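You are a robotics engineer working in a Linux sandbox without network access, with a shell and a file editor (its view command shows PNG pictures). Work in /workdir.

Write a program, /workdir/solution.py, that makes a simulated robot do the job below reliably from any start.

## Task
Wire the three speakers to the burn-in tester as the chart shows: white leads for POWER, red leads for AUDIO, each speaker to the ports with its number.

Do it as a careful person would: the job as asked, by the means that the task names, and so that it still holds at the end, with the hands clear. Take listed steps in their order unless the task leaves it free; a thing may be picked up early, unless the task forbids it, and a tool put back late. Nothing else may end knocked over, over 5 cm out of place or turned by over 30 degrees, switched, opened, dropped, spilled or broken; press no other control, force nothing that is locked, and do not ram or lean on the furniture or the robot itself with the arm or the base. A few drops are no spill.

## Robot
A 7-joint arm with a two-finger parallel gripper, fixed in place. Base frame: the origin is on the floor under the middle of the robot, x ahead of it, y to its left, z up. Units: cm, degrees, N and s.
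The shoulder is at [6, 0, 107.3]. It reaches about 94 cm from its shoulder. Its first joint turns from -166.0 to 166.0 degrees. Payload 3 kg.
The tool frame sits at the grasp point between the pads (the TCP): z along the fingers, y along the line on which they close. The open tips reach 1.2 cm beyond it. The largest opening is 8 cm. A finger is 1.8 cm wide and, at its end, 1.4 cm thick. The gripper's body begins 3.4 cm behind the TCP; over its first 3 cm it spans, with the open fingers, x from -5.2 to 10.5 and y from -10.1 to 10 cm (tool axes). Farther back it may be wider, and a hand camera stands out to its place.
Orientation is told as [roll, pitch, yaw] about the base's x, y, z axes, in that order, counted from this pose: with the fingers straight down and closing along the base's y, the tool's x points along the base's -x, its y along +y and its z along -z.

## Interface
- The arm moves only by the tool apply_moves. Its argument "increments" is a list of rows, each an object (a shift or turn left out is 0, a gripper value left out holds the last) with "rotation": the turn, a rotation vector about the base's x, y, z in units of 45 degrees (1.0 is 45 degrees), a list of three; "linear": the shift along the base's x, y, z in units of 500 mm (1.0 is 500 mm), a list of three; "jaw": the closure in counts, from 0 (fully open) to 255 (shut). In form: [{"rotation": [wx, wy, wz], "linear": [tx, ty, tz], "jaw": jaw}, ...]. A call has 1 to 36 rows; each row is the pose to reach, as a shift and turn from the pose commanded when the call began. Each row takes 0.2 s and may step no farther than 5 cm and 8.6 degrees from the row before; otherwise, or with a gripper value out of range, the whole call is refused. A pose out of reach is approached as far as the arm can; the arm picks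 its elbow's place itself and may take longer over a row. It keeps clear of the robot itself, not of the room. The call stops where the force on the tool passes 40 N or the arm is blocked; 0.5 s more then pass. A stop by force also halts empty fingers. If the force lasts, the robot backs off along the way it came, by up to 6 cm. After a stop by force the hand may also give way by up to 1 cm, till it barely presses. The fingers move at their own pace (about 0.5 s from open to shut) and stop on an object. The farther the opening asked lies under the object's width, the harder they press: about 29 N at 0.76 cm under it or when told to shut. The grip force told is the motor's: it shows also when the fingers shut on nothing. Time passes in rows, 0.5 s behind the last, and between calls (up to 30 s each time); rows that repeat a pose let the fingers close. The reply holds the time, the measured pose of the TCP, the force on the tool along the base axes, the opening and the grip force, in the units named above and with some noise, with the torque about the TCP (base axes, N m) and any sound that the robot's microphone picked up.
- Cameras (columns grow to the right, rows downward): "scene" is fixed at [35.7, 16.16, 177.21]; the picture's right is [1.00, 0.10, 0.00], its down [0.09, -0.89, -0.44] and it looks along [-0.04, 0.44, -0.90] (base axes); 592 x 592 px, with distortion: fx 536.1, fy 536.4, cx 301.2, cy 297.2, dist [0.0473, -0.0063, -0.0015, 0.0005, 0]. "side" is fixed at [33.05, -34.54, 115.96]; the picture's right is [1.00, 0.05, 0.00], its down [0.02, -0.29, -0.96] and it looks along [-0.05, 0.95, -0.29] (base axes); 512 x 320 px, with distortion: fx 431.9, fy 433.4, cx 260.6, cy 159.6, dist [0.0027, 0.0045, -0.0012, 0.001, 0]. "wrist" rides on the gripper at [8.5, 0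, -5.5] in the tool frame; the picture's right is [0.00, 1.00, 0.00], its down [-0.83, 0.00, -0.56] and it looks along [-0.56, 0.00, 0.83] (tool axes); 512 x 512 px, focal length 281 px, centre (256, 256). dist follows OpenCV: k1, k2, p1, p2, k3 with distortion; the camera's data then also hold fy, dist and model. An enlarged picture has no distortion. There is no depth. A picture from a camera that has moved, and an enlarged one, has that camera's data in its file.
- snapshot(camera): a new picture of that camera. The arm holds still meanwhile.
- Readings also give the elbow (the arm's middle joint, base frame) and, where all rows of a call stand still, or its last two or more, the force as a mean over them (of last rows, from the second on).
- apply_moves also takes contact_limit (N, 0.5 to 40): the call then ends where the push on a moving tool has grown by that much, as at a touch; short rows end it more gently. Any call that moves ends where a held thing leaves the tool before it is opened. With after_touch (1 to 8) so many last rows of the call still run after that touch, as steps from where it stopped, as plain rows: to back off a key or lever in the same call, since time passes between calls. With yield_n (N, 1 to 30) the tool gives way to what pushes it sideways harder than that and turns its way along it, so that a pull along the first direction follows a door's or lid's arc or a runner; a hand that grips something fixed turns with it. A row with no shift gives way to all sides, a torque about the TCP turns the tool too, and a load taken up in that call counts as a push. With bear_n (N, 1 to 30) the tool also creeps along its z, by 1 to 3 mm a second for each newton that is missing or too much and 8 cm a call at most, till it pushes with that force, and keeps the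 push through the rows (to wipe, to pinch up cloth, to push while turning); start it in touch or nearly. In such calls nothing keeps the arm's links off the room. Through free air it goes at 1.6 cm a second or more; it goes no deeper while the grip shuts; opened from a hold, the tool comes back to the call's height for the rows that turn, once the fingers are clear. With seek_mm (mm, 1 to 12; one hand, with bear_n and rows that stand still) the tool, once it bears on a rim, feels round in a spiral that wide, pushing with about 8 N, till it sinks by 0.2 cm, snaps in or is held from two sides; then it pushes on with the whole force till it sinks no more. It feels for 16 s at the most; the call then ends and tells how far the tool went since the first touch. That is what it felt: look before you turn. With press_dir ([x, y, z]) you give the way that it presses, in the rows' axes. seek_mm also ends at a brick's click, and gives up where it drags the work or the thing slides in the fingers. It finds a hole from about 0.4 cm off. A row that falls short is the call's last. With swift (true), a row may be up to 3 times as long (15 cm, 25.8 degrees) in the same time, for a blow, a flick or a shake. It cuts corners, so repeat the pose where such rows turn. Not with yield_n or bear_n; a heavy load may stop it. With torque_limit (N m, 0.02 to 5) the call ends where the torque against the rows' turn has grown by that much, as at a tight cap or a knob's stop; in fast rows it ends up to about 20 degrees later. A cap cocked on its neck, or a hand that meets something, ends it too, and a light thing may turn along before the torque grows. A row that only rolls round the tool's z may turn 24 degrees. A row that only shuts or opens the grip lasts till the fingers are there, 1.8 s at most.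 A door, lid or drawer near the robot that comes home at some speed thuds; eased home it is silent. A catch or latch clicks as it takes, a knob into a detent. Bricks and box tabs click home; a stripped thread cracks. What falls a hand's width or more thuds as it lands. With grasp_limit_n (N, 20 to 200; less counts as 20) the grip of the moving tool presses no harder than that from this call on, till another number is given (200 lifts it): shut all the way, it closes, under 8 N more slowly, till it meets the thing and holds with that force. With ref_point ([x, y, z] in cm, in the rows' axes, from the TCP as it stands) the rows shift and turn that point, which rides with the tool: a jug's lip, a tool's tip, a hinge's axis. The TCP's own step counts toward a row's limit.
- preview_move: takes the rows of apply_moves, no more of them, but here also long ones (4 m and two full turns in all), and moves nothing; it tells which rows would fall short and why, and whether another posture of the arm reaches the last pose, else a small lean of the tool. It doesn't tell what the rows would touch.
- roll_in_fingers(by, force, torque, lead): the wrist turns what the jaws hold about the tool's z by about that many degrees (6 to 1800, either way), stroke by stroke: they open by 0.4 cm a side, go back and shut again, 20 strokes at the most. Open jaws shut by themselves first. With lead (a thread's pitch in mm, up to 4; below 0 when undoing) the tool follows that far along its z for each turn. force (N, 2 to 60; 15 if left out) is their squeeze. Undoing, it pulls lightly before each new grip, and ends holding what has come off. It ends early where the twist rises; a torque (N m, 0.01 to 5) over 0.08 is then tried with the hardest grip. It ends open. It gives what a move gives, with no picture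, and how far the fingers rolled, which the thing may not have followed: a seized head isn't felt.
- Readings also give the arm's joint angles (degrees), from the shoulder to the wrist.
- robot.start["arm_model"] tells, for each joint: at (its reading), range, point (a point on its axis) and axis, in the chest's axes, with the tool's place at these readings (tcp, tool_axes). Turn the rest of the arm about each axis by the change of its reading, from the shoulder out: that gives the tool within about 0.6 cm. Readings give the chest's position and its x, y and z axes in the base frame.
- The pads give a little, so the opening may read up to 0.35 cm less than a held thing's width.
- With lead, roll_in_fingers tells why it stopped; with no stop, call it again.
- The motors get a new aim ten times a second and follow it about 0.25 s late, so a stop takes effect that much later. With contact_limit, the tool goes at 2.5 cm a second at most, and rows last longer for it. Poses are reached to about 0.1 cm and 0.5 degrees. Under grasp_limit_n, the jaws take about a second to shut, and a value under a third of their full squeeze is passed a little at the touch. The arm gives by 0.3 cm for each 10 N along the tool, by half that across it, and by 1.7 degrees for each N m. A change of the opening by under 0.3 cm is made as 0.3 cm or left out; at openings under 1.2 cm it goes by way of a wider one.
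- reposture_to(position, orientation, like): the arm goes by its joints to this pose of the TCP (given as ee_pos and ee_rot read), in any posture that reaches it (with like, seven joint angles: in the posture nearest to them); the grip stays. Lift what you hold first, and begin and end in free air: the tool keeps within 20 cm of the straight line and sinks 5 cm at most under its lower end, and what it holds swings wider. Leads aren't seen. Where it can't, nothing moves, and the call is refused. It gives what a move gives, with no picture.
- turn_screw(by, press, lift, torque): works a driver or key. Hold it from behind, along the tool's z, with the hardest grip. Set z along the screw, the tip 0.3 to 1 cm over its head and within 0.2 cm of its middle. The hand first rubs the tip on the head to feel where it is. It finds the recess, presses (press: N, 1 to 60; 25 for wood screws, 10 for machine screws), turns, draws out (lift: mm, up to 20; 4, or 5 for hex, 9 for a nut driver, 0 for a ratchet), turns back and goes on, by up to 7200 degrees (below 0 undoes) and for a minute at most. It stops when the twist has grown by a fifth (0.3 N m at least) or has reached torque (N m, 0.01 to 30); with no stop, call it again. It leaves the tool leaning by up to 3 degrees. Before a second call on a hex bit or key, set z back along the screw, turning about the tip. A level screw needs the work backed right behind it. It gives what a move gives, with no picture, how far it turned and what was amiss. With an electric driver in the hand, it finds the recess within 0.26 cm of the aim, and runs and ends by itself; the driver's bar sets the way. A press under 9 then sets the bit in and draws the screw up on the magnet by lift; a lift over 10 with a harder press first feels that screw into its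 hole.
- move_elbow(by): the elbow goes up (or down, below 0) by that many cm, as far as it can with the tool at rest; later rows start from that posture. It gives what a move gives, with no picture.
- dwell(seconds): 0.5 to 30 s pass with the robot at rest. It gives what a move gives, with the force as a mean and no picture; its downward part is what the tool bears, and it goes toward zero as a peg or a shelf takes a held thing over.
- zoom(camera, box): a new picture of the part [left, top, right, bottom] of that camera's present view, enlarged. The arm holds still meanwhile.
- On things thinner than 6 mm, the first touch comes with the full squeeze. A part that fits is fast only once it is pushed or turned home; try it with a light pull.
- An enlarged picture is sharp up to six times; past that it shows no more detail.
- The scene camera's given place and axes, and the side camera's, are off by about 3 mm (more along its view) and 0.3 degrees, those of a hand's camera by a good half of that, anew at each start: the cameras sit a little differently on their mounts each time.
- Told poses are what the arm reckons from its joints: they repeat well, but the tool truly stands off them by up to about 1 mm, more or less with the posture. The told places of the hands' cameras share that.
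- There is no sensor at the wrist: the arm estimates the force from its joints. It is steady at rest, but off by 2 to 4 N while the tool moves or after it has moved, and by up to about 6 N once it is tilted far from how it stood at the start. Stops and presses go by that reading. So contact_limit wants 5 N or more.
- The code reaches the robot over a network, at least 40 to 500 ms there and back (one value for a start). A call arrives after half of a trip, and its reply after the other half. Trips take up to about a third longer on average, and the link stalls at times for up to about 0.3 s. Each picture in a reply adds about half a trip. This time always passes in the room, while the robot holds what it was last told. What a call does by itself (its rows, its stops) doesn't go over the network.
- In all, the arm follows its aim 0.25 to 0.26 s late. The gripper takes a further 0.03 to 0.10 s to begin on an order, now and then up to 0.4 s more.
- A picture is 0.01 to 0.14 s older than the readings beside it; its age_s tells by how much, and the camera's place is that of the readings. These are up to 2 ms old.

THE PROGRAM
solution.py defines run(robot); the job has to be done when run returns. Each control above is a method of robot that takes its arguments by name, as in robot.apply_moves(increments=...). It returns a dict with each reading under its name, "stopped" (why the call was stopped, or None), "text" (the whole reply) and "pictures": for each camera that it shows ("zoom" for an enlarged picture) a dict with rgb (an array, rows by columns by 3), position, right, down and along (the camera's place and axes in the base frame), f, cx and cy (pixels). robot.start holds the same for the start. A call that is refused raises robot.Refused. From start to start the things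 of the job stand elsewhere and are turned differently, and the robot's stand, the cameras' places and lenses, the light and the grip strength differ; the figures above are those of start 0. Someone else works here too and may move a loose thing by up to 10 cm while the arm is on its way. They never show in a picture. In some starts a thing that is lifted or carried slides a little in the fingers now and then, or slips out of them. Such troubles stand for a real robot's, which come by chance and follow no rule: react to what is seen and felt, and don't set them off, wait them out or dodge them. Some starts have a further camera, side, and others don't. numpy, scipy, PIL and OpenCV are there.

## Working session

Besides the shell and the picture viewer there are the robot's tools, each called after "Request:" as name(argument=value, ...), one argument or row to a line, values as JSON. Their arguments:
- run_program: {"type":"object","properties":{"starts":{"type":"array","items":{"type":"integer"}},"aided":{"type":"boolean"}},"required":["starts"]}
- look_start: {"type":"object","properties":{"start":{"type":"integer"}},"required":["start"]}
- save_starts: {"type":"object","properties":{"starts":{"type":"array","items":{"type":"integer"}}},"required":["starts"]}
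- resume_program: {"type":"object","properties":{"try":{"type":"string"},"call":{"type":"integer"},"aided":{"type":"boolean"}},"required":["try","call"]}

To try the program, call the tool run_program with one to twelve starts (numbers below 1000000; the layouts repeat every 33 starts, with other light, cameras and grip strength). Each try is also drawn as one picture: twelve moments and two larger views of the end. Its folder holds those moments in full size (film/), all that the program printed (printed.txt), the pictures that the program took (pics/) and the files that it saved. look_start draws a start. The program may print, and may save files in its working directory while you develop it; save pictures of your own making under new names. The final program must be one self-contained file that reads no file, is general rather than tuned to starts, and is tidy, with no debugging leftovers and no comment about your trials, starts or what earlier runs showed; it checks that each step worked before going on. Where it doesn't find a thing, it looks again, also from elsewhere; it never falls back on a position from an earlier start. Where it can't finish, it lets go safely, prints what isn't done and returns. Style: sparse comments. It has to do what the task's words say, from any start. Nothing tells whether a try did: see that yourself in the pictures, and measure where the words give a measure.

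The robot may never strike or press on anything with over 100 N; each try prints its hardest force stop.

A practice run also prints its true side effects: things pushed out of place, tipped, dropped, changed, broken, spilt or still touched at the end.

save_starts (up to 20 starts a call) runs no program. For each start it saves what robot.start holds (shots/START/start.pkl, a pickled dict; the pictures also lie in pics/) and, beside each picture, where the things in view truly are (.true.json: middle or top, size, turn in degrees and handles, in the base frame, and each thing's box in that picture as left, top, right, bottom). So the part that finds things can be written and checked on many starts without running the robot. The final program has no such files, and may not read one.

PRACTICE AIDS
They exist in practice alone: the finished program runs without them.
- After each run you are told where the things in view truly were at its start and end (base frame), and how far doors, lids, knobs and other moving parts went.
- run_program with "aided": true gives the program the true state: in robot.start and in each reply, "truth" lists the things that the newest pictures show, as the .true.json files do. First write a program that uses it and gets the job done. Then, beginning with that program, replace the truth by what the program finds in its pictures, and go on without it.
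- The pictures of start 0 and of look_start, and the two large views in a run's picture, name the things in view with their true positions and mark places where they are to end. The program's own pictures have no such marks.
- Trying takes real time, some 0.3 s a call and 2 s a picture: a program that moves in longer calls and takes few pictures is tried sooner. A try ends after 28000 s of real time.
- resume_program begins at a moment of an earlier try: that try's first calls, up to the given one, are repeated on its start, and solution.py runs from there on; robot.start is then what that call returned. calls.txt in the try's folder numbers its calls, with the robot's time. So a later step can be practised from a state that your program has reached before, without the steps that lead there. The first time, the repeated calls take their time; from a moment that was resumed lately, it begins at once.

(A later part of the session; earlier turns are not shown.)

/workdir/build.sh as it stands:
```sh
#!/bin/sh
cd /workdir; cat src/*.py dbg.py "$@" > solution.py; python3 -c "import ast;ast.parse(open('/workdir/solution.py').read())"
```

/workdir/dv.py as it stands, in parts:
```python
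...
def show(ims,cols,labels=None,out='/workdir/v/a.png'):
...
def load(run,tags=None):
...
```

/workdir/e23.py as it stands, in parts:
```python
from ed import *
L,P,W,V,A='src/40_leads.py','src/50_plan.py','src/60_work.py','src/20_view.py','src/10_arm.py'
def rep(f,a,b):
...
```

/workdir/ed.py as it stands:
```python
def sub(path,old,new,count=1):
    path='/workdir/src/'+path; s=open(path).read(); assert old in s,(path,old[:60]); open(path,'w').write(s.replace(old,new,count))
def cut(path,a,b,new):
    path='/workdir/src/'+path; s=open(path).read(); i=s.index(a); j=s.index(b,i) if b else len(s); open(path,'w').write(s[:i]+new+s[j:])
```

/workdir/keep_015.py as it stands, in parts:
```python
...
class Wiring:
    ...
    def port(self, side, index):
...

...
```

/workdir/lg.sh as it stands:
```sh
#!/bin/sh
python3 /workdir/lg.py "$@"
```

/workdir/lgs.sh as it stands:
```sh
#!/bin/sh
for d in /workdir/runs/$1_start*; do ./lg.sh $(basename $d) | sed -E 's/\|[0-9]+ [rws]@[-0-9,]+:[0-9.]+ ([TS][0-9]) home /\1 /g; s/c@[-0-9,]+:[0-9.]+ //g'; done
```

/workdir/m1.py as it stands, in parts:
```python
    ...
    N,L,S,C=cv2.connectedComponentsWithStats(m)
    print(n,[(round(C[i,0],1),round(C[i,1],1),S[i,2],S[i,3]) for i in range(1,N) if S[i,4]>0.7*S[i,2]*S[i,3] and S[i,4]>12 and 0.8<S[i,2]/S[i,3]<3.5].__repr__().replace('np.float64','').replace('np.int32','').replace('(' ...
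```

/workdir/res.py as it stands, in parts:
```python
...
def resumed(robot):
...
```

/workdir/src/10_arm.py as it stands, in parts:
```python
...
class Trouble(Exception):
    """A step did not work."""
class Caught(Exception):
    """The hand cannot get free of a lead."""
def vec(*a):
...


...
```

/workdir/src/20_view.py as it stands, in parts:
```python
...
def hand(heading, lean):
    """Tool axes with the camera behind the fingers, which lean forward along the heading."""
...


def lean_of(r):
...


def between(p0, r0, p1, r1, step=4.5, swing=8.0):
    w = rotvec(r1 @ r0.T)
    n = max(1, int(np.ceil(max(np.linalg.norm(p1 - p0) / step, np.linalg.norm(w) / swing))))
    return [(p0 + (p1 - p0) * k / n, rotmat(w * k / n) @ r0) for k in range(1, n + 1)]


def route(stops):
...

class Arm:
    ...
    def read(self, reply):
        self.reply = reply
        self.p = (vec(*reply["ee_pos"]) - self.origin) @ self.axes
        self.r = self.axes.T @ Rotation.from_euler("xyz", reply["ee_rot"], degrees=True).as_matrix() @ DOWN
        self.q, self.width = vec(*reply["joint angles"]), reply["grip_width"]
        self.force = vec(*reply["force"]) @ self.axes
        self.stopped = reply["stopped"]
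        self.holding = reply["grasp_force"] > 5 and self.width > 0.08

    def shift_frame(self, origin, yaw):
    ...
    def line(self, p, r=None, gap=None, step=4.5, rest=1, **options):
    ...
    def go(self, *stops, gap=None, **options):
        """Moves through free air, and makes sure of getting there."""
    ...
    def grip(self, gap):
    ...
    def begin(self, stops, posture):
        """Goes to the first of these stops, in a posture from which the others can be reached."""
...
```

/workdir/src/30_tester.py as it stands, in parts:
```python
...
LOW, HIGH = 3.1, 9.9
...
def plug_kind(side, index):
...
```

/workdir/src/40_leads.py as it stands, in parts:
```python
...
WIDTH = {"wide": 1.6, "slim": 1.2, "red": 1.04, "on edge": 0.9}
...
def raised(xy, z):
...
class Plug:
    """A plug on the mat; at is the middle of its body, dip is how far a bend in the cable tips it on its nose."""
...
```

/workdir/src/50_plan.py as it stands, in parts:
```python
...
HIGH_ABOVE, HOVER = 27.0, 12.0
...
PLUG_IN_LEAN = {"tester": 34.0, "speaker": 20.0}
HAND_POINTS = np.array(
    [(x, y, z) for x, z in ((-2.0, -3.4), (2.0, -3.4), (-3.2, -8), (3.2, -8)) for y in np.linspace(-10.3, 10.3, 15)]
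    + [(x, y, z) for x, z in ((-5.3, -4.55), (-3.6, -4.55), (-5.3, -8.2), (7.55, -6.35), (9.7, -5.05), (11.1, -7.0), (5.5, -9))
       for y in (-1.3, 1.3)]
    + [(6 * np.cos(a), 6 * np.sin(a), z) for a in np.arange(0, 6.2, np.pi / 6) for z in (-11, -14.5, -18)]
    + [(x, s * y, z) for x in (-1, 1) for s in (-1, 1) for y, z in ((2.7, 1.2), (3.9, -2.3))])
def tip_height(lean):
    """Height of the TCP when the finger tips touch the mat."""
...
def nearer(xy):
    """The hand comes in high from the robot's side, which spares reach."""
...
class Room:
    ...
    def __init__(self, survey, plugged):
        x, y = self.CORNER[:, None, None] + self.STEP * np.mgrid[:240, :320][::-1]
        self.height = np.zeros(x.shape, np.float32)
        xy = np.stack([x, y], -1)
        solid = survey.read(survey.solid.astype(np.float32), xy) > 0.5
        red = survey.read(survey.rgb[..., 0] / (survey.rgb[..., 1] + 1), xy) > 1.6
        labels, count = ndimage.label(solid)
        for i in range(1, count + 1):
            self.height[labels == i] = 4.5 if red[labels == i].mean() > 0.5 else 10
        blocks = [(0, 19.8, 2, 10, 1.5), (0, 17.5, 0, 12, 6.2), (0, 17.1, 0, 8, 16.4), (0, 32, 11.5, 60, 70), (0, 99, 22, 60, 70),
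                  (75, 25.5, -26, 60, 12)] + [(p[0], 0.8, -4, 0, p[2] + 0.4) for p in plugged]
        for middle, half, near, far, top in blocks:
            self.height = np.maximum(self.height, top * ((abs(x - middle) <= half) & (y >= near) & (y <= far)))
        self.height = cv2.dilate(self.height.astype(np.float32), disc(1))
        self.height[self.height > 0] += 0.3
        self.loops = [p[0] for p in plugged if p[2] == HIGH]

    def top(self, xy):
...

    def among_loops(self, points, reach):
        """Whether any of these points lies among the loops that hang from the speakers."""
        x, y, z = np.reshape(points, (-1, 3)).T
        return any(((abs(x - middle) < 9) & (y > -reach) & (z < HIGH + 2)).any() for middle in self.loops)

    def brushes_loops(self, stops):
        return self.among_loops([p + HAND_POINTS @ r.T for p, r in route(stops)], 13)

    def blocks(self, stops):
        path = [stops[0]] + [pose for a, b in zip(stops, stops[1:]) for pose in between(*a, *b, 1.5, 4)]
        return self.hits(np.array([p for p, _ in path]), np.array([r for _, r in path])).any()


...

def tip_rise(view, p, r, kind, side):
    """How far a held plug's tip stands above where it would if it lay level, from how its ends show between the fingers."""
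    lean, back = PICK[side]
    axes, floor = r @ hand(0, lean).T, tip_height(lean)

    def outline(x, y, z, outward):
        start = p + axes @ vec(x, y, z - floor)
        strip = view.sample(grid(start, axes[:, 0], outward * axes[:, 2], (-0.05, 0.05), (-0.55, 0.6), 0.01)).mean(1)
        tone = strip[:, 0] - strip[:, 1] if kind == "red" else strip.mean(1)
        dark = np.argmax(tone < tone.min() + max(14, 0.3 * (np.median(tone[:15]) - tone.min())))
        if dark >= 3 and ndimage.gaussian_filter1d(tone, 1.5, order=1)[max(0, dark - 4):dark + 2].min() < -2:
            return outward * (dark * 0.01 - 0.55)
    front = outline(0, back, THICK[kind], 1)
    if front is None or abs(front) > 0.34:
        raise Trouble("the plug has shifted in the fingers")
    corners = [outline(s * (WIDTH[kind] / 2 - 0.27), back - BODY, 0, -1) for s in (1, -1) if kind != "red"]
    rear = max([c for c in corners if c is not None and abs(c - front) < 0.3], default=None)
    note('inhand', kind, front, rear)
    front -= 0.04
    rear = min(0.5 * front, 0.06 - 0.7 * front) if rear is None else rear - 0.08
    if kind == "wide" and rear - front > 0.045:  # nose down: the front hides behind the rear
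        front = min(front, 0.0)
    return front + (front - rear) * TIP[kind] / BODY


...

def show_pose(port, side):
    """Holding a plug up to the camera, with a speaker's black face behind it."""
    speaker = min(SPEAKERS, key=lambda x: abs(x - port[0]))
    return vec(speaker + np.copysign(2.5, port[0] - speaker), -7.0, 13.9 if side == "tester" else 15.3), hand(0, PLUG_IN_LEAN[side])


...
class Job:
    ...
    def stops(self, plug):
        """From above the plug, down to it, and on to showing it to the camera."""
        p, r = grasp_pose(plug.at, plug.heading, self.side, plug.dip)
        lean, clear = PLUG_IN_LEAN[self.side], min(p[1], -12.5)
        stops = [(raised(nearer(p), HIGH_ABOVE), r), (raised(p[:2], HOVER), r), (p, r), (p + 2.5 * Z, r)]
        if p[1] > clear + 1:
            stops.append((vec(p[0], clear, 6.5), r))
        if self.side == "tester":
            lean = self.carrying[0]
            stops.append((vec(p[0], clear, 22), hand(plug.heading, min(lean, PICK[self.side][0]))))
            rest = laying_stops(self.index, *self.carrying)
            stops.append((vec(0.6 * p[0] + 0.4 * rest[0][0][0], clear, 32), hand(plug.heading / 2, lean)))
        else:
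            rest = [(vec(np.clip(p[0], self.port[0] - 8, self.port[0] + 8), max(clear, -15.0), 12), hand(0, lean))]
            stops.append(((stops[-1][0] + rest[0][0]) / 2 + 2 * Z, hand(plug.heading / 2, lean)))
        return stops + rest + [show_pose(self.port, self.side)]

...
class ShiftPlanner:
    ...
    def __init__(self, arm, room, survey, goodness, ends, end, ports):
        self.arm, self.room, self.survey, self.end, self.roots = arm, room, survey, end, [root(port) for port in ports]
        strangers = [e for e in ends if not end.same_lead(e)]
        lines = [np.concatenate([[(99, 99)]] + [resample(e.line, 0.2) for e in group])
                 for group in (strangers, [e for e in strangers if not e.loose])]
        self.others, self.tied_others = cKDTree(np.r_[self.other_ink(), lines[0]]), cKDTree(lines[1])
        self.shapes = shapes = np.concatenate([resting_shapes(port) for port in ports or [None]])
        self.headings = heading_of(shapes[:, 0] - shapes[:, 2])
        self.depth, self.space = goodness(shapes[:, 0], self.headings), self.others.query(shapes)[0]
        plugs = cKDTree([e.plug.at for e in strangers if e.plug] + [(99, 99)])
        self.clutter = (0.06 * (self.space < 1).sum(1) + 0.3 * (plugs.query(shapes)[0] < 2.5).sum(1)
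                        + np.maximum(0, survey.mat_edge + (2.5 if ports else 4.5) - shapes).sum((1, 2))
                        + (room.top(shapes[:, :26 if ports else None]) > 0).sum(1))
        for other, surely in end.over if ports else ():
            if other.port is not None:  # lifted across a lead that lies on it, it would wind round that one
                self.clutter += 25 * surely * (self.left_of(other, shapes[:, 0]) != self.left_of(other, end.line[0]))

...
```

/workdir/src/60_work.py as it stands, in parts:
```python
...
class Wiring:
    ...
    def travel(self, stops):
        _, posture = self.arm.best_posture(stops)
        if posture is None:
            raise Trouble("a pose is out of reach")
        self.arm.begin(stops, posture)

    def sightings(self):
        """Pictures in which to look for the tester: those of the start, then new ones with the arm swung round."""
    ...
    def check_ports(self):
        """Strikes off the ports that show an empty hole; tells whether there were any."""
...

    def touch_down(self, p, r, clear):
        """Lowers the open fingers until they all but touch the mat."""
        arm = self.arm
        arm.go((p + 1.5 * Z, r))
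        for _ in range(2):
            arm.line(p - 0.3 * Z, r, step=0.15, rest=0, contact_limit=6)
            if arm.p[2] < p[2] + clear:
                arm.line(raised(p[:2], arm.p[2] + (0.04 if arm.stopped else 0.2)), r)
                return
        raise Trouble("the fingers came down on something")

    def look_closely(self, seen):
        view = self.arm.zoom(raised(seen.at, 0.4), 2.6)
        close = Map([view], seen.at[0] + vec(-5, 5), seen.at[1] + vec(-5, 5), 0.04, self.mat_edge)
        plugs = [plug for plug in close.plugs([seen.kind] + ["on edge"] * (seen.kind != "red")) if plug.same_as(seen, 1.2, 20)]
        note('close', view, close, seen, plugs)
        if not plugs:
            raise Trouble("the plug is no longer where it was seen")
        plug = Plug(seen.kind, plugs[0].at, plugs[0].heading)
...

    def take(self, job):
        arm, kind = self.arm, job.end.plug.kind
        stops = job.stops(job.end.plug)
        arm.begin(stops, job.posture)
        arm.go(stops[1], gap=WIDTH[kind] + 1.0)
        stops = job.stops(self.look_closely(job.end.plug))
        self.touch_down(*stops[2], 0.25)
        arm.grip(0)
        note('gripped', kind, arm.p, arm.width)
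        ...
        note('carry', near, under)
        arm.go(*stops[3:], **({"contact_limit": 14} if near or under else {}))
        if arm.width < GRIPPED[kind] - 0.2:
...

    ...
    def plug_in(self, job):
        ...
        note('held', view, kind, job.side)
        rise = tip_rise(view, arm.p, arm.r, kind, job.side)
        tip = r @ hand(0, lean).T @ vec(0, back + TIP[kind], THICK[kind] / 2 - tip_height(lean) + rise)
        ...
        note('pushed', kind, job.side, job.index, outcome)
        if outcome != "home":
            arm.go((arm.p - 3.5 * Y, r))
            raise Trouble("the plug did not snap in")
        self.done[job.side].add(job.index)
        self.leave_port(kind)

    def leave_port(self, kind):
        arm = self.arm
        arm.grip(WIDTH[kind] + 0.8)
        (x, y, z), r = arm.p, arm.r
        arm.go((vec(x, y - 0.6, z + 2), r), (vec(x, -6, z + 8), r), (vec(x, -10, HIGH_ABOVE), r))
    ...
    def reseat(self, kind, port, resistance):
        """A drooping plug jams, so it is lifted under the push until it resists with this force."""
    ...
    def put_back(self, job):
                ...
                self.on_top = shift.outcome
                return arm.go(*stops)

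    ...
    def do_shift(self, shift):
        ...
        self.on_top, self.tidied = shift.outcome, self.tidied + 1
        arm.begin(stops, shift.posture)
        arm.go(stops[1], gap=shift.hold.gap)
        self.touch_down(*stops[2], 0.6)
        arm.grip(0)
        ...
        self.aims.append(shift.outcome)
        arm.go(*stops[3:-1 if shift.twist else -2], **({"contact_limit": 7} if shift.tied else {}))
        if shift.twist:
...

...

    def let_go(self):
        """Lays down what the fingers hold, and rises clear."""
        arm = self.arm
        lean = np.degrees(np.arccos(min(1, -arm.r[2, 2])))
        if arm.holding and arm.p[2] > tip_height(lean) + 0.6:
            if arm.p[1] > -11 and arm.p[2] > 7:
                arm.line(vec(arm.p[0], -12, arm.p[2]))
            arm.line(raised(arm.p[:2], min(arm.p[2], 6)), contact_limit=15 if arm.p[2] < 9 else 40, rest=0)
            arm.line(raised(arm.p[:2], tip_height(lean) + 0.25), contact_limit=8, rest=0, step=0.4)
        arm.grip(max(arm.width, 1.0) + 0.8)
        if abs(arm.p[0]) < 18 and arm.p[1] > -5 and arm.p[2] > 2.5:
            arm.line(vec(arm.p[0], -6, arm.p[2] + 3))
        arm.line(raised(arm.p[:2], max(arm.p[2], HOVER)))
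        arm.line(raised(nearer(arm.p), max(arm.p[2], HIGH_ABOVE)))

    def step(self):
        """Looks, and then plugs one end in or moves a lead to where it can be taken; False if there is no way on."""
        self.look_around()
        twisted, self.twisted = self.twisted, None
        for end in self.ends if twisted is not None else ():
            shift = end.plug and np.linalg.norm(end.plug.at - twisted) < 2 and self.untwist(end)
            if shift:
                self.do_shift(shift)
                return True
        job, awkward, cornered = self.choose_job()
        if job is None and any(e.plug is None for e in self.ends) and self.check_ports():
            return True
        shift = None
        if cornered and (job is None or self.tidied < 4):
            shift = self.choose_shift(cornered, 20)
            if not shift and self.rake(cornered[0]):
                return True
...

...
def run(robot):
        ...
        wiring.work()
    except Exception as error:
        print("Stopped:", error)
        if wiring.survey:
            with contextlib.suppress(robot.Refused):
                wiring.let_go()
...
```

```bash
cd /workdir && cat > e24.py <<'E'
from ed import *
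P,W,V='50_plan.py','60_work.py','20_view.py'
sub(V,'''        self.stopped = reply["stopped"]
''','''        self.stopped = reply["stopped"]
        self.jolted = "force" in (self.stopped or "")
''')
sub(V,'''def between(''','''def gently(limit, wanted=True):
    """Options for a slow move that ends where it meets this force."""
    return {"contact_limit": limit} if wanted else {}


def between(''')
cut(W,'    def touch_down(','    def look_closely','''    def touch_down(self, p, r, clear):
        """Lowers the open fingers until they touch the mat, and takes the height of this pose from there."""
        arm, floor = self.arm, raised(p[:2], tip_height(lean_of(r)))
        arm.go((floor + 1.5 * Z, r), contact_limit=15)
        for _ in range(2):
            arm.line(floor - 0.3 * Z, r, step=0.15, rest=0, contact_limit=6)
            if arm.p[2] < floor[2] + clear:
                arm.line(p + (arm.p[2] - floor[2] + (0.04 if arm.stopped else 0.2)) * Z, r)
                return
        raise Trouble("the fingers came down on something")

    def hover(self, stops, posture, gap):
        self.arm.begin(stops, posture)
        self.arm.go(stops[1], gap=gap, **gently(15, self.room.brushes_loops(stops[:2])))

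''')
sub(W,'''        stops = job.stops(job.end.plug)
        arm.begin(stops, job.posture)
        arm.go(stops[1], gap=WIDTH[kind] + 1.0)
        stops = job.stops(self.look_closely(job.end.plug))
''','''        self.hover(job.stops(job.end.plug), job.posture, WIDTH[kind] + 1.0)
        plug = self.look_closely(job.end.plug)
        stops = job.stops(plug)
        note('dip', plug.dip)
        if plug.dip and self.room.blocks(stops[1:4]):
            stops = job.stops(Plug(kind, plug.at, plug.heading))
''')
sub(W,'''        arm.go(*stops[3:], **({"contact_limit": 14} if near or under else {}))''','''        arm.go(*stops[3:], **gently(14, near or under or self.room.brushes_loops(stops[2:4])))''')
sub(W,'''        arm.begin(stops, shift.posture)
        arm.go(stops[1], gap=shift.hold.gap)
''','''        self.hover(stops, shift.posture, shift.hold.gap)
''')
sub(W,'''**({"contact_limit": 7} if shift.tied else {})''','''**gently(7, shift.tied)''')
sub(W,'''                arm.begin(stops, posture)
                arm.go(stops[1], gap=0)
''','''                self.hover(stops, posture, 0)
''')
sub(W,'''                return arm.go(*stops)''','''                return arm.go(*stops, **gently(10, shift.tied))''')
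cut(W,'    def let_go(','    def step(','''    def let_go(self):
        """Lays down what the fingers hold, and rises clear."""
        arm = self.arm
        floor, jolted = tip_height(lean_of(arm.r)), arm.jolted
        if arm.holding and arm.p[2] > floor + 0.6:
            if arm.p[1] > -11 and arm.p[2] > 7:
                arm.line(vec(arm.p[0], -12, arm.p[2]), contact_limit=30)
            arm.line(raised(arm.p[:2], min(arm.p[2], 6)), contact_limit=15, rest=0)
            arm.line(raised(arm.p[:2], floor + 0.25), contact_limit=8, rest=0, step=0.4)
        arm.grip(max(arm.width + 0.8, 2.6))  # a twisted plug could jam across its corners in less
        if abs(arm.p[0]) < 18 and arm.p[1] > -5 and arm.p[2] > 2.5:
            arm.line(vec(arm.p[0], -6, arm.p[2] + 3), contact_limit=15)
        self.rise_clear(jolted or self.room.brushes_loops([(arm.p, arm.r)] * 2))

    def rise_clear(self, wary):
        """A cable can catch on the ledge of a finger pad; then the hand sinks again, opens wide and steps aside."""
        arm = self.arm
        for aside in (0, 0, 3, -6, 9, -12, 6):
            arm.line(raised(arm.p[:2], max(arm.p[2], HOVER)), **gently(12, wary))
            if not arm.jolted:
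                arm.line(raised(nearer(arm.p), max(arm.p[2], HIGH_ABOVE)), **gently(12, wary))
            if not arm.jolted:
                return
            note('caught', arm.p, arm.force)
            wary = True
            arm.line(raised(arm.p[:2], max(arm.p[2] - 4, 3)), gap=8.1, contact_limit=12)
            x, y, z = arm.p + aside * arm.r[:, 1]
            arm.line(vec(x, min(y, -8), z), contact_limit=12)
        raise Caught("the hand is caught in a lead")

''')
sub(W,'''    except Exception as error:
        print("Stopped:", error)
        if wiring.survey:
            with contextlib.suppress(robot.Refused):''','''    except Exception as error:
        print("Stopped:", error)
        if wiring.room and not isinstance(error, Caught):
            with contextlib.suppress(robot.Refused, Caught):''')
E
python3 e24.py && cp res301.py res.py && cat >> res.py <<'E'
def run(robot):
    w=resumed(robot); a=w.arm
    class R:
        def brushes_loops(s,x): return True
    w.room=R()
    global note
    def note(tag,*x):
        print(tag,*x); robot.snapshot(camera='wrist')
    try: w.let_go()
    except Caught: print('CAUGHT')
    note('end',a.p)
E
./build.sh res.py
```

```text
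(no output)
```

Request:
resume_program(
  try="053_start301",
  call=966,
)

```text
start 301: the program ran to its end; ended at 1481 s after 10 calls; force stops 0; side effects: none; picture: runs/057_start301/film.png
truly, at the start (base frame, cm): white power lead middle [5.4, 61.7, 74.2]; wide white plug middle [-4.9, 72.8, 74.4], turned 43.0 degrees; slim white plug middle [15.5, 50.7, 74.4], turned -137.0 degrees; red audio lead middle [33.0, 37.7, 74.2]; red plug middle [23.0, 49.4, 74.5], turned 40.0 degrees; red plug middle [42.9, 25.9, 74.5], turned -140.0 degrees; white power lead middle [8.6, 65.1, 74.2]; wide white plug middle [-2.5, 75.4, 74.4], turned 47.0 degrees; slim white plug middle [19.6, 54.8, 74.4], turned -133.0 degrees; red audio lead middle [50.3, 39.2, 74.2]; red plug middle [42.0, 52.2, 74.5], turned 32.0 degrees; red plug middle [58.5, 26.1, 74.5], turned -148.0 degrees; white power lead middle [18.8, 66.9, 74.2]; wide white plug middle [5.2, 73.6, 74.4], turned 64.0 degrees; slim white plug middle [32.3, 60.2, 74.4], turned -116.0 degrees; red audio lead middle [42.3, 38.0, 74.2]
truly, at the end (base frame, cm): white power lead middle [34.0, 54.7, 78.5]; wide white plug middle [32.0, 64.3, 76.9], turned -42.0 degrees; slim white plug middle [41.2, 54.9, 83.9], turned -45.0 degrees; red audio lead middle [33.2, 53.0, 82.5]; red plug middle [40.9, 55.8, 77.0], turned -45.0 degrees; red plug middle [36.3, 60.4, 83.8], turned -45.0 degrees; white power lead middle [26.4, 58.3, 75.8]; wide white plug middle [28.7, 67.6, 77.0], turned -47.0 degrees; slim white plug middle [33.3, 60.2, 74.9], turned -15.0 degrees; red audio lead middle [28.5, 58.8, 79.1]; red plug middle [28.4, 68.4, 83.8], turned -45.0 degrees; red plug middle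 [37.7, 59.0, 77.0], turned 136.0 degrees; white power lead middle [19.8, 65.1, 79.0]; wide white plug middle [25.5, 70.9, 76.9], turned -44.0 degrees; slim white plug middle [25.4, 70.8, 83.8], turned -46.0 degrees; red audio lead middle [38.2, 46.6, 79.4]
caught [ 1.58 -8.19 15.65] [-0.57  1.56 -4.4 ]
end [  1.62 -11.21  27.04]
```

```bash
cd /workdir && cat > e25.py <<'E'
from ed import *
P,W,V='50_plan.py','60_work.py','20_view.py'
cut(P,'    def among_loops(','    def blocks(','''    def among_loops(self, points, reach):
        """Which of these points lie among the loops that hang from the speakers."""
        x, y, z = np.moveaxis(points, -1, 0)
        return (abs(x[..., None] - self.loops) < 9).any(-1) & (y > -reach) & (z < HIGH + 2)

    def brushes_loops(self, stops):
        return self.among_loops(np.array([p + HAND_POINTS @ r.T for p, r in route(stops)]), 13).any()

''')
sub(P,'self.loops = [p[0] for p in plugged if p[2] == HIGH]','self.loops = vec(*(p[0] for p in plugged if p[2] == HIGH))')
sub(P,'''                        + (room.top(shapes[:, :26 if ports else None]) > 0).sum(1))
''','''                        + (room.top(shapes[:, :26 if ports else None]) > 0).sum(1)
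                        + 6 * room.among_loops(raised(shapes[:, 0], 0), 15) + 6 * room.among_loops(raised(shapes[:, 0], 0), 12))
''')
sub(P,'''def tip_rise(view, p, r, kind, side):''','''def tip_rise(view, p, r, kind, side, strict):''')
sub(P,'''    if front is None or abs(front) > 0.34:
        raise Trouble("the plug has shifted in the fingers")
''','''    if front is None or abs(front) > 0.34:
        raise Trouble("the plug has slid in the fingers")
''')
sub(P,'''    note('inhand', kind, front, rear)
''','''    note('inhand', kind, front, rear, str(corners))
    if strict and corners and rear is None:
        raise Trouble("the plug has tilted in the fingers")
''')
sub(P,'''def show_pose(port, side):''','''def show_pose(port, side, kind):''')
sub(P,'''    return vec(speaker + np.copysign(2.5, port[0] - speaker), -7.0, 13.9 if side == "tester" else 15.3), hand(0, PLUG_IN_LEAN[side])
''','''    height = 13.9 if side == "tester" else 15.3 if kind == "red" else 15.9
    return vec(speaker + np.copysign(2.5, port[0] - speaker), -7.0, height), hand(0, PLUG_IN_LEAN[side])
''')
sub(P,'show_pose(self.port, self.side)]','show_pose(self.port, self.side, plug_kind(self.side, self.index))]')
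sub(W,'tip_rise(view, arm.p, arm.r, kind, job.side)','tip_rise(view, arm.p, arm.r, kind, job.side, strict=len(self.failures) < 6)')
sub(W,'''        if outcome != "home":
            arm.go((arm.p - 3.5 * Y, r))
            raise Trouble("the plug did not snap in")
        self.done[job.side].add(job.index)
        self.leave_port(kind)
''','''        if outcome != "home":
            arm.go((arm.p - 3.5 * Y, r))
            if arm.holding or job.side == "tester":
                raise Trouble("the plug did not snap in")
        self.done[job.side].add(job.index)
        self.leave_port(kind)
        if outcome != "home" and not self.check_ports():  # it has slipped from the fingers and hangs in the port
            self.reseat(kind, job.port, 10)
            self.check_ports()
''')
E
python3 e25.py && grep -n "leave_port" -A6 src/60_work.py | sed -n 1,40p
```

```text
336:        self.leave_port(kind)
337-        if outcome != "home" and not self.check_ports():  # it has slipped from the fingers and hangs in the port
338-            self.reseat(kind, job.port, 10)
339-            self.check_ports()
340-
341:    def leave_port(self, kind):
342-        arm = self.arm
343-        arm.grip(WIDTH[kind] + 0.8)
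344-        (x, y, z), r = arm.p, arm.r
345-        arm.go((vec(x, y - 0.6, z + 2), r), (vec(x, -6, z + 8), r), (vec(x, -10, HIGH_ABOVE), r))
346-
347-    def mend(self):
--
380:        self.leave_port(kind)
381-
382-    def put_back(self, job):
383-        """Carries a plug that did not go in to a free spot on the mat."""
384-        arm = self.arm
385-        course = 360.0 if job.side == "speaker" and job.end.plug.heading < 0 else 0.0
386-        hold = Hold(0, 0, vec(arm.p[0], -12.5), course, 0, PICK[job.side][0], 0)
```

```bash
cd /workdir && ./build.sh && python3 t41.py | head -2 && cat lg.py
```

```text
wide (array([0, 3, 4, 5, 6, 8]), array([198,   7,   6,   5,   2,   1]))
 shift [-0.02 -0.01 -0.   -0.   -0.    0.    0.  ]
import sys,pickle,numpy as np,os
from dv import Plug
run=sys.argv[1]; lo,hi=(int(sys.argv[2]),int(sys.argv[3])) if len(sys.argv)>3 else (0,99)
f=open('/workdir/runs/'+run+'/log.pkl','rb'); s=-1; out=''
def v(x): return ','.join('%.0f'%a for a in np.ravel(x)[:2])
while True:
    try: e=pickle.load(f)
    except EOFError: break
    t,a=e['tag'],e['a']
    if t=='survey': s+=1
    if not lo<=s<=hi: continue
    if t=='survey': out+='|%d '%s
    elif t=='job' and os.environ.get('J'): out+='job(%s %s h%d i%d c%.1f s%.0f h%.0f b%.0f) '%(a[0][0],v(a[1]),*a[2:8])
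    elif t=='gripped': out+='%s@%s:%.2f '%(a[0][0],v(a[1]),a[2])
    elif t=='pushed': out+='%s%d %s '%(a[1][0].upper(),a[2],a[3])
    elif t=='shift': h=a[1]; out+='SH(c%.0f l%s>%s/%.0f) '%(a[0],str(h['link'])+('tw%d'%h['twist'] if h.get('twist') else ''),v(a[3]),a[4])
    elif t=='trouble': out+='!%s '%' '.join(a[0].split()[1:5])
    elif t in('retry','regrip','stuck','refused','put back','rake'): out+=t+' '
    elif t=='port' and a[3]>0.6: out+='port%s%d:%.2f '%(a[1][0],a[2],a[3])
print(run,out[:3000])
```

Request:
run_program(
  starts=[273,279,257,211,132,194,306,176],
)

```text
start 273: the program ran to its end; ended at 800 s after 520 calls; force stops 0; side effects: none; picture: runs/058_start273/film.png
truly, at the start (base frame, cm): white power lead middle [8.9, 58.6, 74.2]; wide white plug middle [-0.9, 70.1, 74.4], turned 40.0 degrees; slim white plug middle [18.5, 47.1, 74.4], turned -140.0 degrees; red audio lead middle [42.8, 35.1, 74.3]; red plug middle [29.2, 42.2, 74.5], turned 64.0 degrees; red plug middle [55.9, 26.9, 74.5], turned -124.0 degrees; white power lead middle [6.7, 66.4, 74.2]; wide white plug middle [-3.3, 77.8, 74.4], turned 41.0 degrees; slim white plug middle [16.6, 55.1, 74.4], turned -139.0 degrees; red audio lead middle [38.0, 55.4, 74.2]; red plug middle [27.1, 66.4, 74.5], turned 45.0 degrees; red plug middle [48.8, 44.4, 74.5], turned -135.0 degrees; white power lead middle [20.7, 70.0, 74.2]; wide white plug middle [11.9, 82.3, 74.4], turned 35.0 degrees; slim white plug middle [29.4, 57.7, 74.4], turned -145.0 degrees; red audio lead middle [37.2, 40.5, 74.8]
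truly, at the end (base frame, cm): white power lead middle [23.7, 62.3, 79.7]; wide white plug middle [25.2, 71.2, 77.0], turned -45.0 degrees; slim white plug middle [29.8, 66.4, 83.8], turned -46.0 degrees; red audio lead middle [24.1, 62.7, 78.3]; red plug middle [34.1, 62.6, 77.0], turned -45.0 degrees; red plug middle [24.8, 71.9, 83.8], turned -45.0 degrees; white power lead middle [29.9, 57.6, 78.5]; wide white plug middle [28.4, 67.9, 77.0], turned -45.0 degrees; slim white plug middle [37.7, 58.5, 83.8], turned -45.0 degrees; red audio lead middle [35.0, 49.8, 79.3]; red plug middle [40.7, 56.1, 83.8], turned -45.0 degrees; red plug middle [40.6, 56.1, 77.0], turned -45.0 degrees; white power lead middle [16.1, 69.0, 78.8]; wide white plug middle [21.9, 74.4, 77.0], turned -45.0 degrees; slim white plug middle [21.8, 74.3, 83.8], turned -45.0 degrees; red audio lead middle [28.3, 57.4, 79.6]
DONE 12

start 279: the program ran to its end; ended at 886 s after 562 calls; force stops 0; side effects: none; picture: runs/058_start279/film.png
truly, at the start (base frame, cm): white power lead middle [2.0, 57.7, 74.2]; wide white plug middle [-9.7, 67.3, 74.4], turned 51.0 degrees; slim white plug middle [13.6, 48.1, 74.4], turned -129.0 degrees; red audio lead middle [30.8, 47.3, 74.2]; red plug middle [19.9, 58.2, 74.5], turned 45.0 degrees; red plug middle [41.6, 36.4, 74.5], turned -135.0 degrees; white power lead middle [6.5, 60.0, 74.2]; wide white plug middle [-3.9, 71.0, 74.4], turned 44.0 degrees; slim white plug middle [16.9, 49.1, 74.4], turned -136.0 degrees; red audio lead middle [34.8, 31.2, 74.2]; red plug middle [25.3, 43.3, 74.5], turned 38.0 degrees; red plug middle [44.3, 19.1, 74.5], turned -142.0 degrees; white power lead middle [10.4, 65.8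, 74.2]; wide white plug middle [1.0, 77.6, 74.4], turned 38.0 degrees; slim white plug middle [19.7, 54.0, 74.4], turned -142.0 degrees; red audio lead middle [38.3, 51.3, 74.2]
truly, at the end (base frame, cm): white power lead middle [30.0, 50.5, 78.6]; wide white plug middle [28.5, 60.8, 77.0], turned -44.0 degrees; slim white plug middle [37.7, 51.4, 83.8], turned -45.0 degrees; red audio lead middle [28.4, 50.3, 79.2]; red plug middle [32.7, 56.9, 83.8], turned -47.0 degrees; red plug middle [37.4, 52.3, 77.0], turned 134.0 degrees; white power lead middle [16.2, 61.6, 79.2]; wide white plug middle [21.9, 67.3, 77.0], turned -45.0 degrees; slim white plug middle [21.8, 67.3, 83.8], turned -45.0 degrees; red audio lead middle [23.7, 56.0, 78.3]; red plug middle [34.1, 55.5, 77.0], turned -45.0 degrees; red plug middle [24.8, 64.8, 83.8], turned -45.0 degrees; white power lead middle [23.4, 55.2, 79.5]; wide white plug middle [25.2, 64.1, 77.0], turned -44.0 degrees; slim white plug middle [29.8, 59.4, 83.9], turned -45.0 degrees; red audio lead middle [34.9, 42.8, 79.5]
DONE 12

start 257: the program ran to its end; ended at 740 s after 496 calls; force stops 0; side effects: none; picture: runs/058_start257/film.png
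truly, at the start (base frame, cm): white power lead middle [47.9, 42.7, 74.2]; wide white plug middle [47.9, 57.8, 74.4], turned 0.0 degrees; slim white plug middle [47.9, 27.6, 74.4], turned 180.0 degrees; red audio lead middle [52.3, -1.7, 74.2]; red plug middle [49.9, 13.5, 74.5], turned 9.0 degrees; red plug middle [54.5, -16.9, 74.5], turned -171.0 degrees; white power lead middle [52.0, 41.4, 74.2]; wide white plug middle [52.0, 56.5, 74.4], turned 0.0 degrees; slim white plug middle [52.0, 26.4, 74.4], turned 180.0 degrees; red audio lead middle [64.0, 19.3, 74.3]; red plug middle [60.2, 34.2, 74.5], turned 17.0 degrees; red plug middle [66.6, 4.2, 74.5], turned -172.0 degrees; white power lead middle [57.3, 44.9, 74.2]; wide white plug middle [57.5, 60.0, 74.4], turned -1.0 degrees; slim white plug middle [57.0, 29.9, 74.4], turned 179.0 degrees; red audio lead middle [60.2, 6.8, 74.2]
truly, at the end (base frame, cm): white power lead middle [62.0, 19.4, 78.8]; wide white plug middle [68.1, 27.9, 77.0], turned -90.0 degrees; slim white plug middle [68.0, 14.7, 83.8], turned -90.0 degrees; red audio lead middle [60.5, 20.5, 79.8]; red plug middle [68.4, 15.5, 77.0], turned -90.0 degrees; red plug middle [68.4, 22.1, 83.8], turned -90.0 degrees; white power lead middle [60.0, 37.1, 79.1]; wide white plug middle [68.1, 37.1, 77.0], turned -90.0 degrees; slim white plug middle [68.0, 37.1, 83.8], turned -90.0 degrees; red audio lead middle [60.0, 10.2, 79.6]; red plug middle [68.4, 10.9, 77.0], turned -90.0 degrees; red plug middle [68.4, 10.9, 83.8], turned -90.0 degrees; white power lead middle [60.6, 28.0, 78.5]; wide white plug middle [68.1, 32.5, 77.0], turned -89.0 degrees; slim white plug middle [68.0, 25.9, 83.8], turned -90.0 degrees; red audio lead middle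 [60.9, 26.2, 79.9]
DONE 12

start 211: the program ran to its end; ended at 816 s after 480 calls; force stops 0; side effects: none; picture: runs/058_start211/film.png
truly, at the start (base frame, cm): white power lead middle [1.9, 48.6, 74.2]; wide white plug middle [-8.9, 59.1, 74.4], turned 46.0 degrees; slim white plug middle [12.7, 38.0, 74.4], turned -134.0 degrees; red audio lead middle [39.3, 29.2, 74.3]; red plug middle [30.5, 41.8, 74.5], turned 28.0 degrees; red plug middle [49.0, 17.3, 74.5], turned -144.0 degrees; white power lead middle [4.0, 55.5, 74.2]; wide white plug middle [-6.8, 66.1, 74.4], turned 45.0 degrees; slim white plug middle [14.6, 44.8, 74.4], turned -135.0 degrees; red audio lead middle [25.0, 32.1, 74.2]; red plug middle [13.4, 42.2, 74.5], turned 49.0 degrees; red plug middle [36.6, 22.0, 74.5], turned -131.0 degrees; white power lead middle [11.7, 63.7, 74.2]; wide white plug middle [4.7, 77.1, 74.4], turned 27.0 degrees; slim white plug middle [18.5, 50.3, 74.4], turned -153.0 degrees; red audio lead middle [32.2, 41.0, 74.6]
truly, at the end (base frame, cm): white power lead middle [19.8, 51.7, 79.5]; wide white plug middle [21.7, 60.6, 77.0], turned -45.0 degrees; slim white plug middle [26.2, 55.8, 83.8], turned -45.0 degrees; red audio lead middle [32.1, 38.9, 79.4]; red plug middle [37.1, 45.5, 83.8], turned 135.0 degrees; red plug middle [37.1, 45.5, 77.0], turned 135.0 degrees; white power lead middle [12.6, 58.1, 79.3]; wide white plug middle [18.4, 63.8, 77.0], turned -45.0 degrees; slim white plug middle [18.3, 63.7, 83.8], turned -45.0 degrees; red audio lead middle [24.7, 46.8, 79.8]; red plug middle [33.9, 48.7, 77.0], turned -45.0 degrees; red plug middle [29.2, 53.4, 83.8], turned -45.0 degrees; white power lead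 middle [26.6, 47.1, 78.5]; wide white plug middle [24.9, 57.3, 77.0], turned -45.0 degrees; slim white plug middle [34.2, 47.9, 83.8], turned -45.0 degrees; red audio lead middle [20.2, 53.3, 78.3]
DONE 12

start 132: the program ran to its end; ended at 1162 s after 584 calls; force stops 0; side effects: none; picture: runs/058_start132/film.png
truly, at the start (base frame, cm): white power lead middle [31.3, 61.5, 74.2]; wide white plug middle [19.3, 70.8, 74.4], turned 53.0 degrees; slim white plug middle [43.2, 52.3, 74.4], turned -128.0 degrees; red audio lead middle [40.1, 48.9, 74.6]; red plug middle [38.4, 64.1, 74.6], turned -169.0 degrees; red plug middle [43.1, 33.7, 74.5], turned 12.0 degrees; white power lead middle [18.5, 58.0, 74.2]; wide white plug middle [9.8, 70.4, 74.4], turned 35.0 degrees; slim white plug middle [27.1, 45.7, 74.4], turned -145.0 degrees; red audio lead middle [44.5, 53.6, 74.2]; red plug middle [35.0, 65.8, 74.5], turned 38.0 degrees; red plug middle [53.9, 41.5, 74.5], turned -142.0 degrees; white power lead middle [29.4, 69.0, 74.2]; wide white plug middle [19.6, 80.5, 74.4], turned 40.0 degrees; slim white plug middle [39.0, 57.5, 74.4], turned -140.0 degrees; red audio lead middle [43.8, 43.2, 74.4]
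truly, at the end (base frame, cm): white power lead middle [40.7, 54.1, 78.7]; wide white plug middle [39.1, 64.4, 77.0], turned -44.0 degrees; slim white plug middle [48.3, 55.0, 83.8], turned -45.0 degrees; red audio lead middle [35.2, 58.3, 79.5]; red plug middle [44.8, 59.0, 77.0], turned -44.0 degrees; red plug middle [35.4, 68.4, 83.8], turned -46.0 degrees; white power lead middle [32.8, 60.0, 78.4]; wide white plug middle [35.8, 67.6, 77.0], turned -43.0 degrees; slim white plug middle [40.4, 62.9, 83.8], turned -45.0 degrees; red audio lead middle [38.8, 54.0, 79.7]; red plug middle [48.0, 55.8, 77.0], turned -46.0 degrees; red plug middle [43.3, 60.5, 83.8], turned -45.0 degrees; white power lead middle [26.7, 65.2, 79.3]; wide white plug middle [32.6, 70.9, 77.0], turned -45.0 degrees; slim white plug middle [32.5, 70.8, 83.8], turned -45.0 degrees; red audio lead middle [45.4, 46.4, 79.7]
DONE 12

start 194: the program ran to its end; ended at 768 s after 500 calls; force stops 0; side effects: none; picture: runs/058_start194/film.png
truly, at the start (base frame, cm): white power lead middle [13.5, 60.4, 74.2]; wide white plug middle [3.7, 71.9, 74.4], turned 40.0 degrees; slim white plug middle [23.2, 48.9, 74.4], turned -140.0 degrees; red audio lead middle [40.5, 35.2, 74.2]; red plug middle [30.0, 46.5, 74.5], turned 43.0 degrees; red plug middle [51.0, 23.9, 74.5], turned -137.0 degrees; white power lead middle [18.1, 62.5, 74.2]; wide white plug middle [7.4, 73.2, 74.4], turned 45.0 degrees; slim white plug middle [28.7, 51.9, 74.4], turned -135.0 degrees; red audio lead middle [42.6, 46.2, 74.5]; red plug middle [35.4, 59.8, 74.5], turned 26.0 degrees; red plug middle [51.0, 33.2, 74.5], turned -146.0 degrees; white power lead middle [33.9, 67.4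, 74.2]; wide white plug middle [26.4, 80.6, 74.4], turned 27.0 degrees; slim white plug middle [42.6, 55.2, 74.4], turned -141.0 degrees; red audio lead middle [48.3, 40.0, 74.3]
truly, at the end (base frame, cm): white power lead middle [33.7, 58.9, 79.0]; wide white plug middle [35.8, 67.6, 77.0], turned -44.0 degrees; slim white plug middle [40.4, 62.9, 83.8], turned -45.0 degrees; red audio lead middle [34.2, 61.0, 78.7]; red plug middle [35.4, 68.4, 83.8], turned -45.0 degrees; red plug middle [44.7, 59.0, 77.0], turned -45.0 degrees; white power lead middle [26.8, 65.2, 79.1]; wide white plug middle [32.5, 70.9, 77.0], turned -45.0 degrees; slim white plug middle [32.4, 70.8, 83.8], turned -46.0 degrees; red audio lead middle [45.2, 46.5, 79.7]; red plug middle [51.3, 52.5, 83.8], turned -45.0 degrees; red plug middle [51.2, 52.5, 77.0], turned -45.0 degrees; white power lead middle [41.1, 54.5, 77.8]; wide white plug middle [39.1, 64.4, 77.0], turned -44.0 degrees; slim white plug middle [48.3, 55.0, 83.8], turned -45.0 degrees; red audio lead middle [38.8, 54.0, 79.6]
DONE 12

start 306: the program ran to its end; ended at 1133 s after 662 calls; force stops 0; side effects: none; picture: runs/058_start306/film.png
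truly, at the start (base frame, cm): white power lead middle [8.9, 58.6, 74.2]; wide white plug middle [-0.9, 70.1, 74.4], turned 40.0 degrees; slim white plug middle [18.5, 47.1, 74.4], turned -140.0 degrees; red audio lead middle [42.8, 35.1, 74.3]; red plug middle [29.2, 42.2, 74.5], turned 64.0 degrees; red plug middle [55.9, 26.9, 74.5], turned -124.0 degrees; white power lead middle [6.7, 66.4, 74.2]; wide white plug middle [-3.3, 77.8, 74.4], turned 41.0 degrees; slim white plug middle [16.6, 55.1, 74.4], turned -139.0 degrees; red audio lead middle [38.0, 55.4, 74.2]; red plug middle [27.1, 66.4, 74.5], turned 45.0 degrees; red plug middle [48.8, 44.4, 74.5], turned -135.0 degrees; white power lead middle [20.7, 70.0, 74.2]; wide white plug middle [11.9, 82.3, 74.4], turned 35.0 degrees; slim white plug middle [29.4, 57.7, 74.4], turned -145.0 degrees; red audio lead middle [37.2, 40.5, 74.8]
truly, at the end (base frame, cm): white power lead middle [23.1, 62.4, 79.4]; wide white plug middle [25.2, 71.1, 77.0], turned -44.0 degrees; slim white plug middle [29.8, 66.4, 83.8], turned -45.0 degrees; red audio lead middle [23.7, 64.9, 78.9]; red plug middle [34.1, 62.6, 77.0], turned -45.0 degrees; red plug middle [24.8, 71.9, 83.8], turned -45.0 degrees; white power lead middle [29.4, 57.7, 78.4]; wide white plug middle [28.5, 67.9, 77.0], turned -45.0 degrees; slim white plug middle [37.7, 58.5, 83.8], turned -45.0 degrees; red audio lead middle [34.7, 50.0, 79.7]; red plug middle [40.7, 56.1, 83.8], turned -45.0 degrees; red plug middle [40.6, 56.1, 77.0], turned -45.0 degrees; white power lead middle [16.0, 69.4, 78.7]; wide white plug middle [21.9, 74.4, 77.0], turned -45.0 degrees; slim white plug middle [21.8, 74.4, 83.8], turned -45.0 degrees; red audio lead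 middle [28.4, 57.2, 80.0]
DONE 12

start 176: the program ran to its end; ended at 912 s after 574 calls; force stops 0; side effects: none; picture: runs/058_start176/film.png
truly, at the start (base frame, cm): white power lead middle [37.2, 45.0, 74.2]; wide white plug middle [38.4, 60.1, 74.4], turned -5.0 degrees; slim white plug middle [36.0, 30.0, 74.4], turned 175.0 degrees; red audio lead middle [51.3, 18.0, 74.2]; red plug middle [51.6, 33.4, 74.5], turned -1.0 degrees; red plug middle [50.9, 2.6, 74.5], turned 179.0 degrees; white power lead middle [42.3, 44.2, 74.2]; wide white plug middle [42.1, 59.3, 74.4], turned 1.0 degrees; slim white plug middle [42.4, 29.1, 74.4], turned -179.0 degrees; red audio lead middle [43.6, 6.2, 74.2]; red plug middle [43.4, 21.6, 74.5], turned 1.0 degrees; red plug middle [43.9, -9.2, 74.5], turned -179.0 degrees; white power lead middle [54.6, 29.5, 74.2]; wide white plug middle [56.4, 44.6, 74.4], turned -6.0 degrees; slim white plug middle [52.9, 14.6, 74.4], turned 173.0 degrees; red audio lead middle [55.6, 15.3, 74.2]
truly, at the end (base frame, cm): white power lead middle [51.9, 19.7, 79.0]; wide white plug middle [58.1, 27.9, 76.9], turned -89.0 degrees; slim white plug middle [58.0, 14.7, 83.8], turned -89.0 degrees; red audio lead middle [50.0, 10.5, 79.7]; red plug middle [58.4, 10.9, 77.0], turned -90.0 degrees; red plug middle [58.4, 10.9, 83.8], turned -90.0 degrees; white power lead middle [50.6, 28.3, 78.2]; wide white plug middle [58.1, 32.5, 76.9], turned -89.0 degrees; slim white plug middle [58.0, 25.9, 83.8], turned -90.0 degrees; red audio lead middle [50.8, 21.0, 80.3]; red plug middle [58.4, 15.5, 77.0], turned -90.0 degrees; red plug middle [58.4, 22.1, 83.8], turned -90.0 degrees; white power lead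 middle [50.1, 37.2, 79.1]; wide white plug middle [58.1, 37.1, 77.0], turned -90.0 degrees; slim white plug middle [58.0, 37.1, 83.8], turned -90.0 degrees; red audio lead middle [51.0, 26.3, 79.8]
DONE 12
```

```bash
cd /workdir && ./lgs.sh 058; grep -h "inhand slim" runs/058*/log.txt | cut -d' ' -f5- | sed 's/np.float64//g' | cut -c1-70 | tr '\n' ';'; echo; for d in runs/058*; do grep -A6 -E " dip [1-9]" $d/log.txt | grep -E "dip|inhand" | cut -d' ' -f3-6 | tr '\n' ' '; done; grep -h caught runs/058*/log.txt
```

```text
058_start132 |0 SH(c16 l0>30,-17/-90) |1 SH(c19 l0>-10,-17/90) T0 T5 T4 |5 SH(c2 l4>-18,-19/90) |6 w@-17,-19:0.85 !plug does not lie |7 SH(c2 l4>-8,-17/90) T1 |9 SH(c8 l5>-5,-17/90) T3 |11 SH(c10 l0>-15,-19/90) T2 S2 S5 S0 S1 S4 S3 
058_start176 |0 SH(c5 l0>30,-11/-90) |1 SH(c5 l0>-20,-13/90) T0 |3 SH(c7 l0>12,-19/90) T5 T1 T2 T4 |8 SH(c10 l0>28,-8/-40) |9 r@29,-13:0.87 put back !plug has slid in |10 r@0,-19:0.87 put back !plug has slid in T3 S2 S1 S0 S5 S4 S3 
058_start194 |0 SH(c21 l18>-12,-13/90) !fingers missed the lead |1 SH(c17 l16>-12,-13/90) T0 T1 |4 SH(c4 l4>-8,-19/105) T2 T5 T4 T3 S3 S5 S4 S0 S1 S2 
058_start211 T0 |1 refused w@-28,-24:1.52 T1 home |2 SH(c7 l4>18,-15/90) T5 T4 T2 T3 S0 S2 S1 S4 S5 S3 
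058_start257 |0 SH(c4 l0>5,-15/90) T5 T0 T1 T2 T4 |6 SH(c11 l0>29,-4/-40) !arm did not get |7 SH(c15 l6>0,-19/105) T3 S2 S1 S4 S3 S0 S5 
058_start273 |0 SH(c4 l0>30,-9/-75) T5 |2 SH(c10 l5>-12,-15/105) T0 T1 T2 T4 |7 SH(c5 l0>2,-19/105) T3 S1 S2 S0 S5 S3 S4 
058_start279 |0 SH(c8 l4>30,-13/-90) T5 T0 T1 |4 SH(c5 l0>30,-9/-90) T4 T2 T3 S2 S1 S0 S3 |12 SH(c10 l0>32,-11/-68) |13 r@32,-11:0.88 put back !plug has slid in |14 SH(c4 l0>24,-19/-40) S4 S5 
058_start306 |0 SH(c3 l0>30,-9/-75) T5 |2 SH(c10 l8>-10,-13/90) T0 T1 T4 |6 SH(c8 l0>-8,-19/105) |7 w@-6,-19:1.52 put back !plug has slid in |8 SH(c3 l0>-24,-19/40) T2 |10 SH(c10 l0>0,-17/105) T3 S4 S5 S0 S3 |16 SH(c13 l0>-25,-14/68) |17 SH(c8 l4>-25,-20/96) S2 S1 
0.04 0.14 [(0.14), None];-0.01 0.05 [(0.050000000000000044), None];-0.02 0.07 [(0.07000000000000006), None];0.10 0.10 [(-0.12), (0.10000000000000003)];0.00 0.09 [(-0.07999999999999996), (0.09000000000000002)];-0.02 0.06 [(-0.07999999999999996), (0.06000000000000005)];0.00 0.07 [(0.07000000000000006), None];0.00 -0.02 [(-0.020000000000000018), None];0.05 0.09 [(0.09000000000000002), None];-0.07 0.02 [None, (0.020000000000000018)];-0.03 0.07 [None, (0.07000000000000006)];-0.05 0.05 [None, (0.050000000000000044)];0.03 0.12 [(-0.010000000000000009), (0.12000000000000005)];0.06 0.13 [(-0.039999999999999925), (0.13000000000000006)];0.05 0.13 [(-0.029999999999999916), (0.13000000000000006)];0.06 0.11 [(-0.09999999999999998), (0.11000000000000004)];0.04 0.16 [(-0.08999999999999997), (0.16000000000000003)];0.02 0.13 [(-0.05999999999999994), (0.13000000000000006)];-0.04 0.01 [(0.010000000000000009), None];0.00 0.08 [(0.08000000000000002), (0.08000000000000002)];0.01 0.08 [(0.08000000000000002), None];0.03 0.12 [(-0.07999999999999996), (0.12000000000000005)];0.00 0.07 [(-0.10999999999999999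), (0.07000000000000006)];-0.01 0.07 [(-0.14), (0.07000000000000006)];
dip 3.00 inhand wide 0.05 0.18 dip 9.00 inhand wide 0.06 0.11 dip 3.00 inhand wide 0.06 0.09 dip 5.00 inhand wide 0.07 0.14 dip 9.00 inhand wide 0.07 0.15 
```

```bash
cd /workdir && cat > t42.py <<'E'
from dv import *
ims=[];lab=[]
for run in sorted(glob.glob('runs/%s_*'%sys.argv[1])):
    L=load(run,['close','held','trouble','pushed'])
    for i,e in enumerate(L):
        if e['tag']=='trouble' and ('slid' in e['a'][0] or 'tilted' in e['a'][0] or 'snap' in e['a'][0]):
            c=[f for f in L[:i] if f['tag']=='close'][-1]; h=[f for f in L[:i] if f['tag']=='held'][-1]
            ims+=[cv2.resize(c['a'][0].rgb[106:406,106:406],(300,300)),cv2.resize(h['a'][0].rgb,(300,300))]; lab+=[run[-3:],e['a'][0][13:25]]
show(ims,4,lab)
E
python3 t42.py 058
```

```text
(no output)
```

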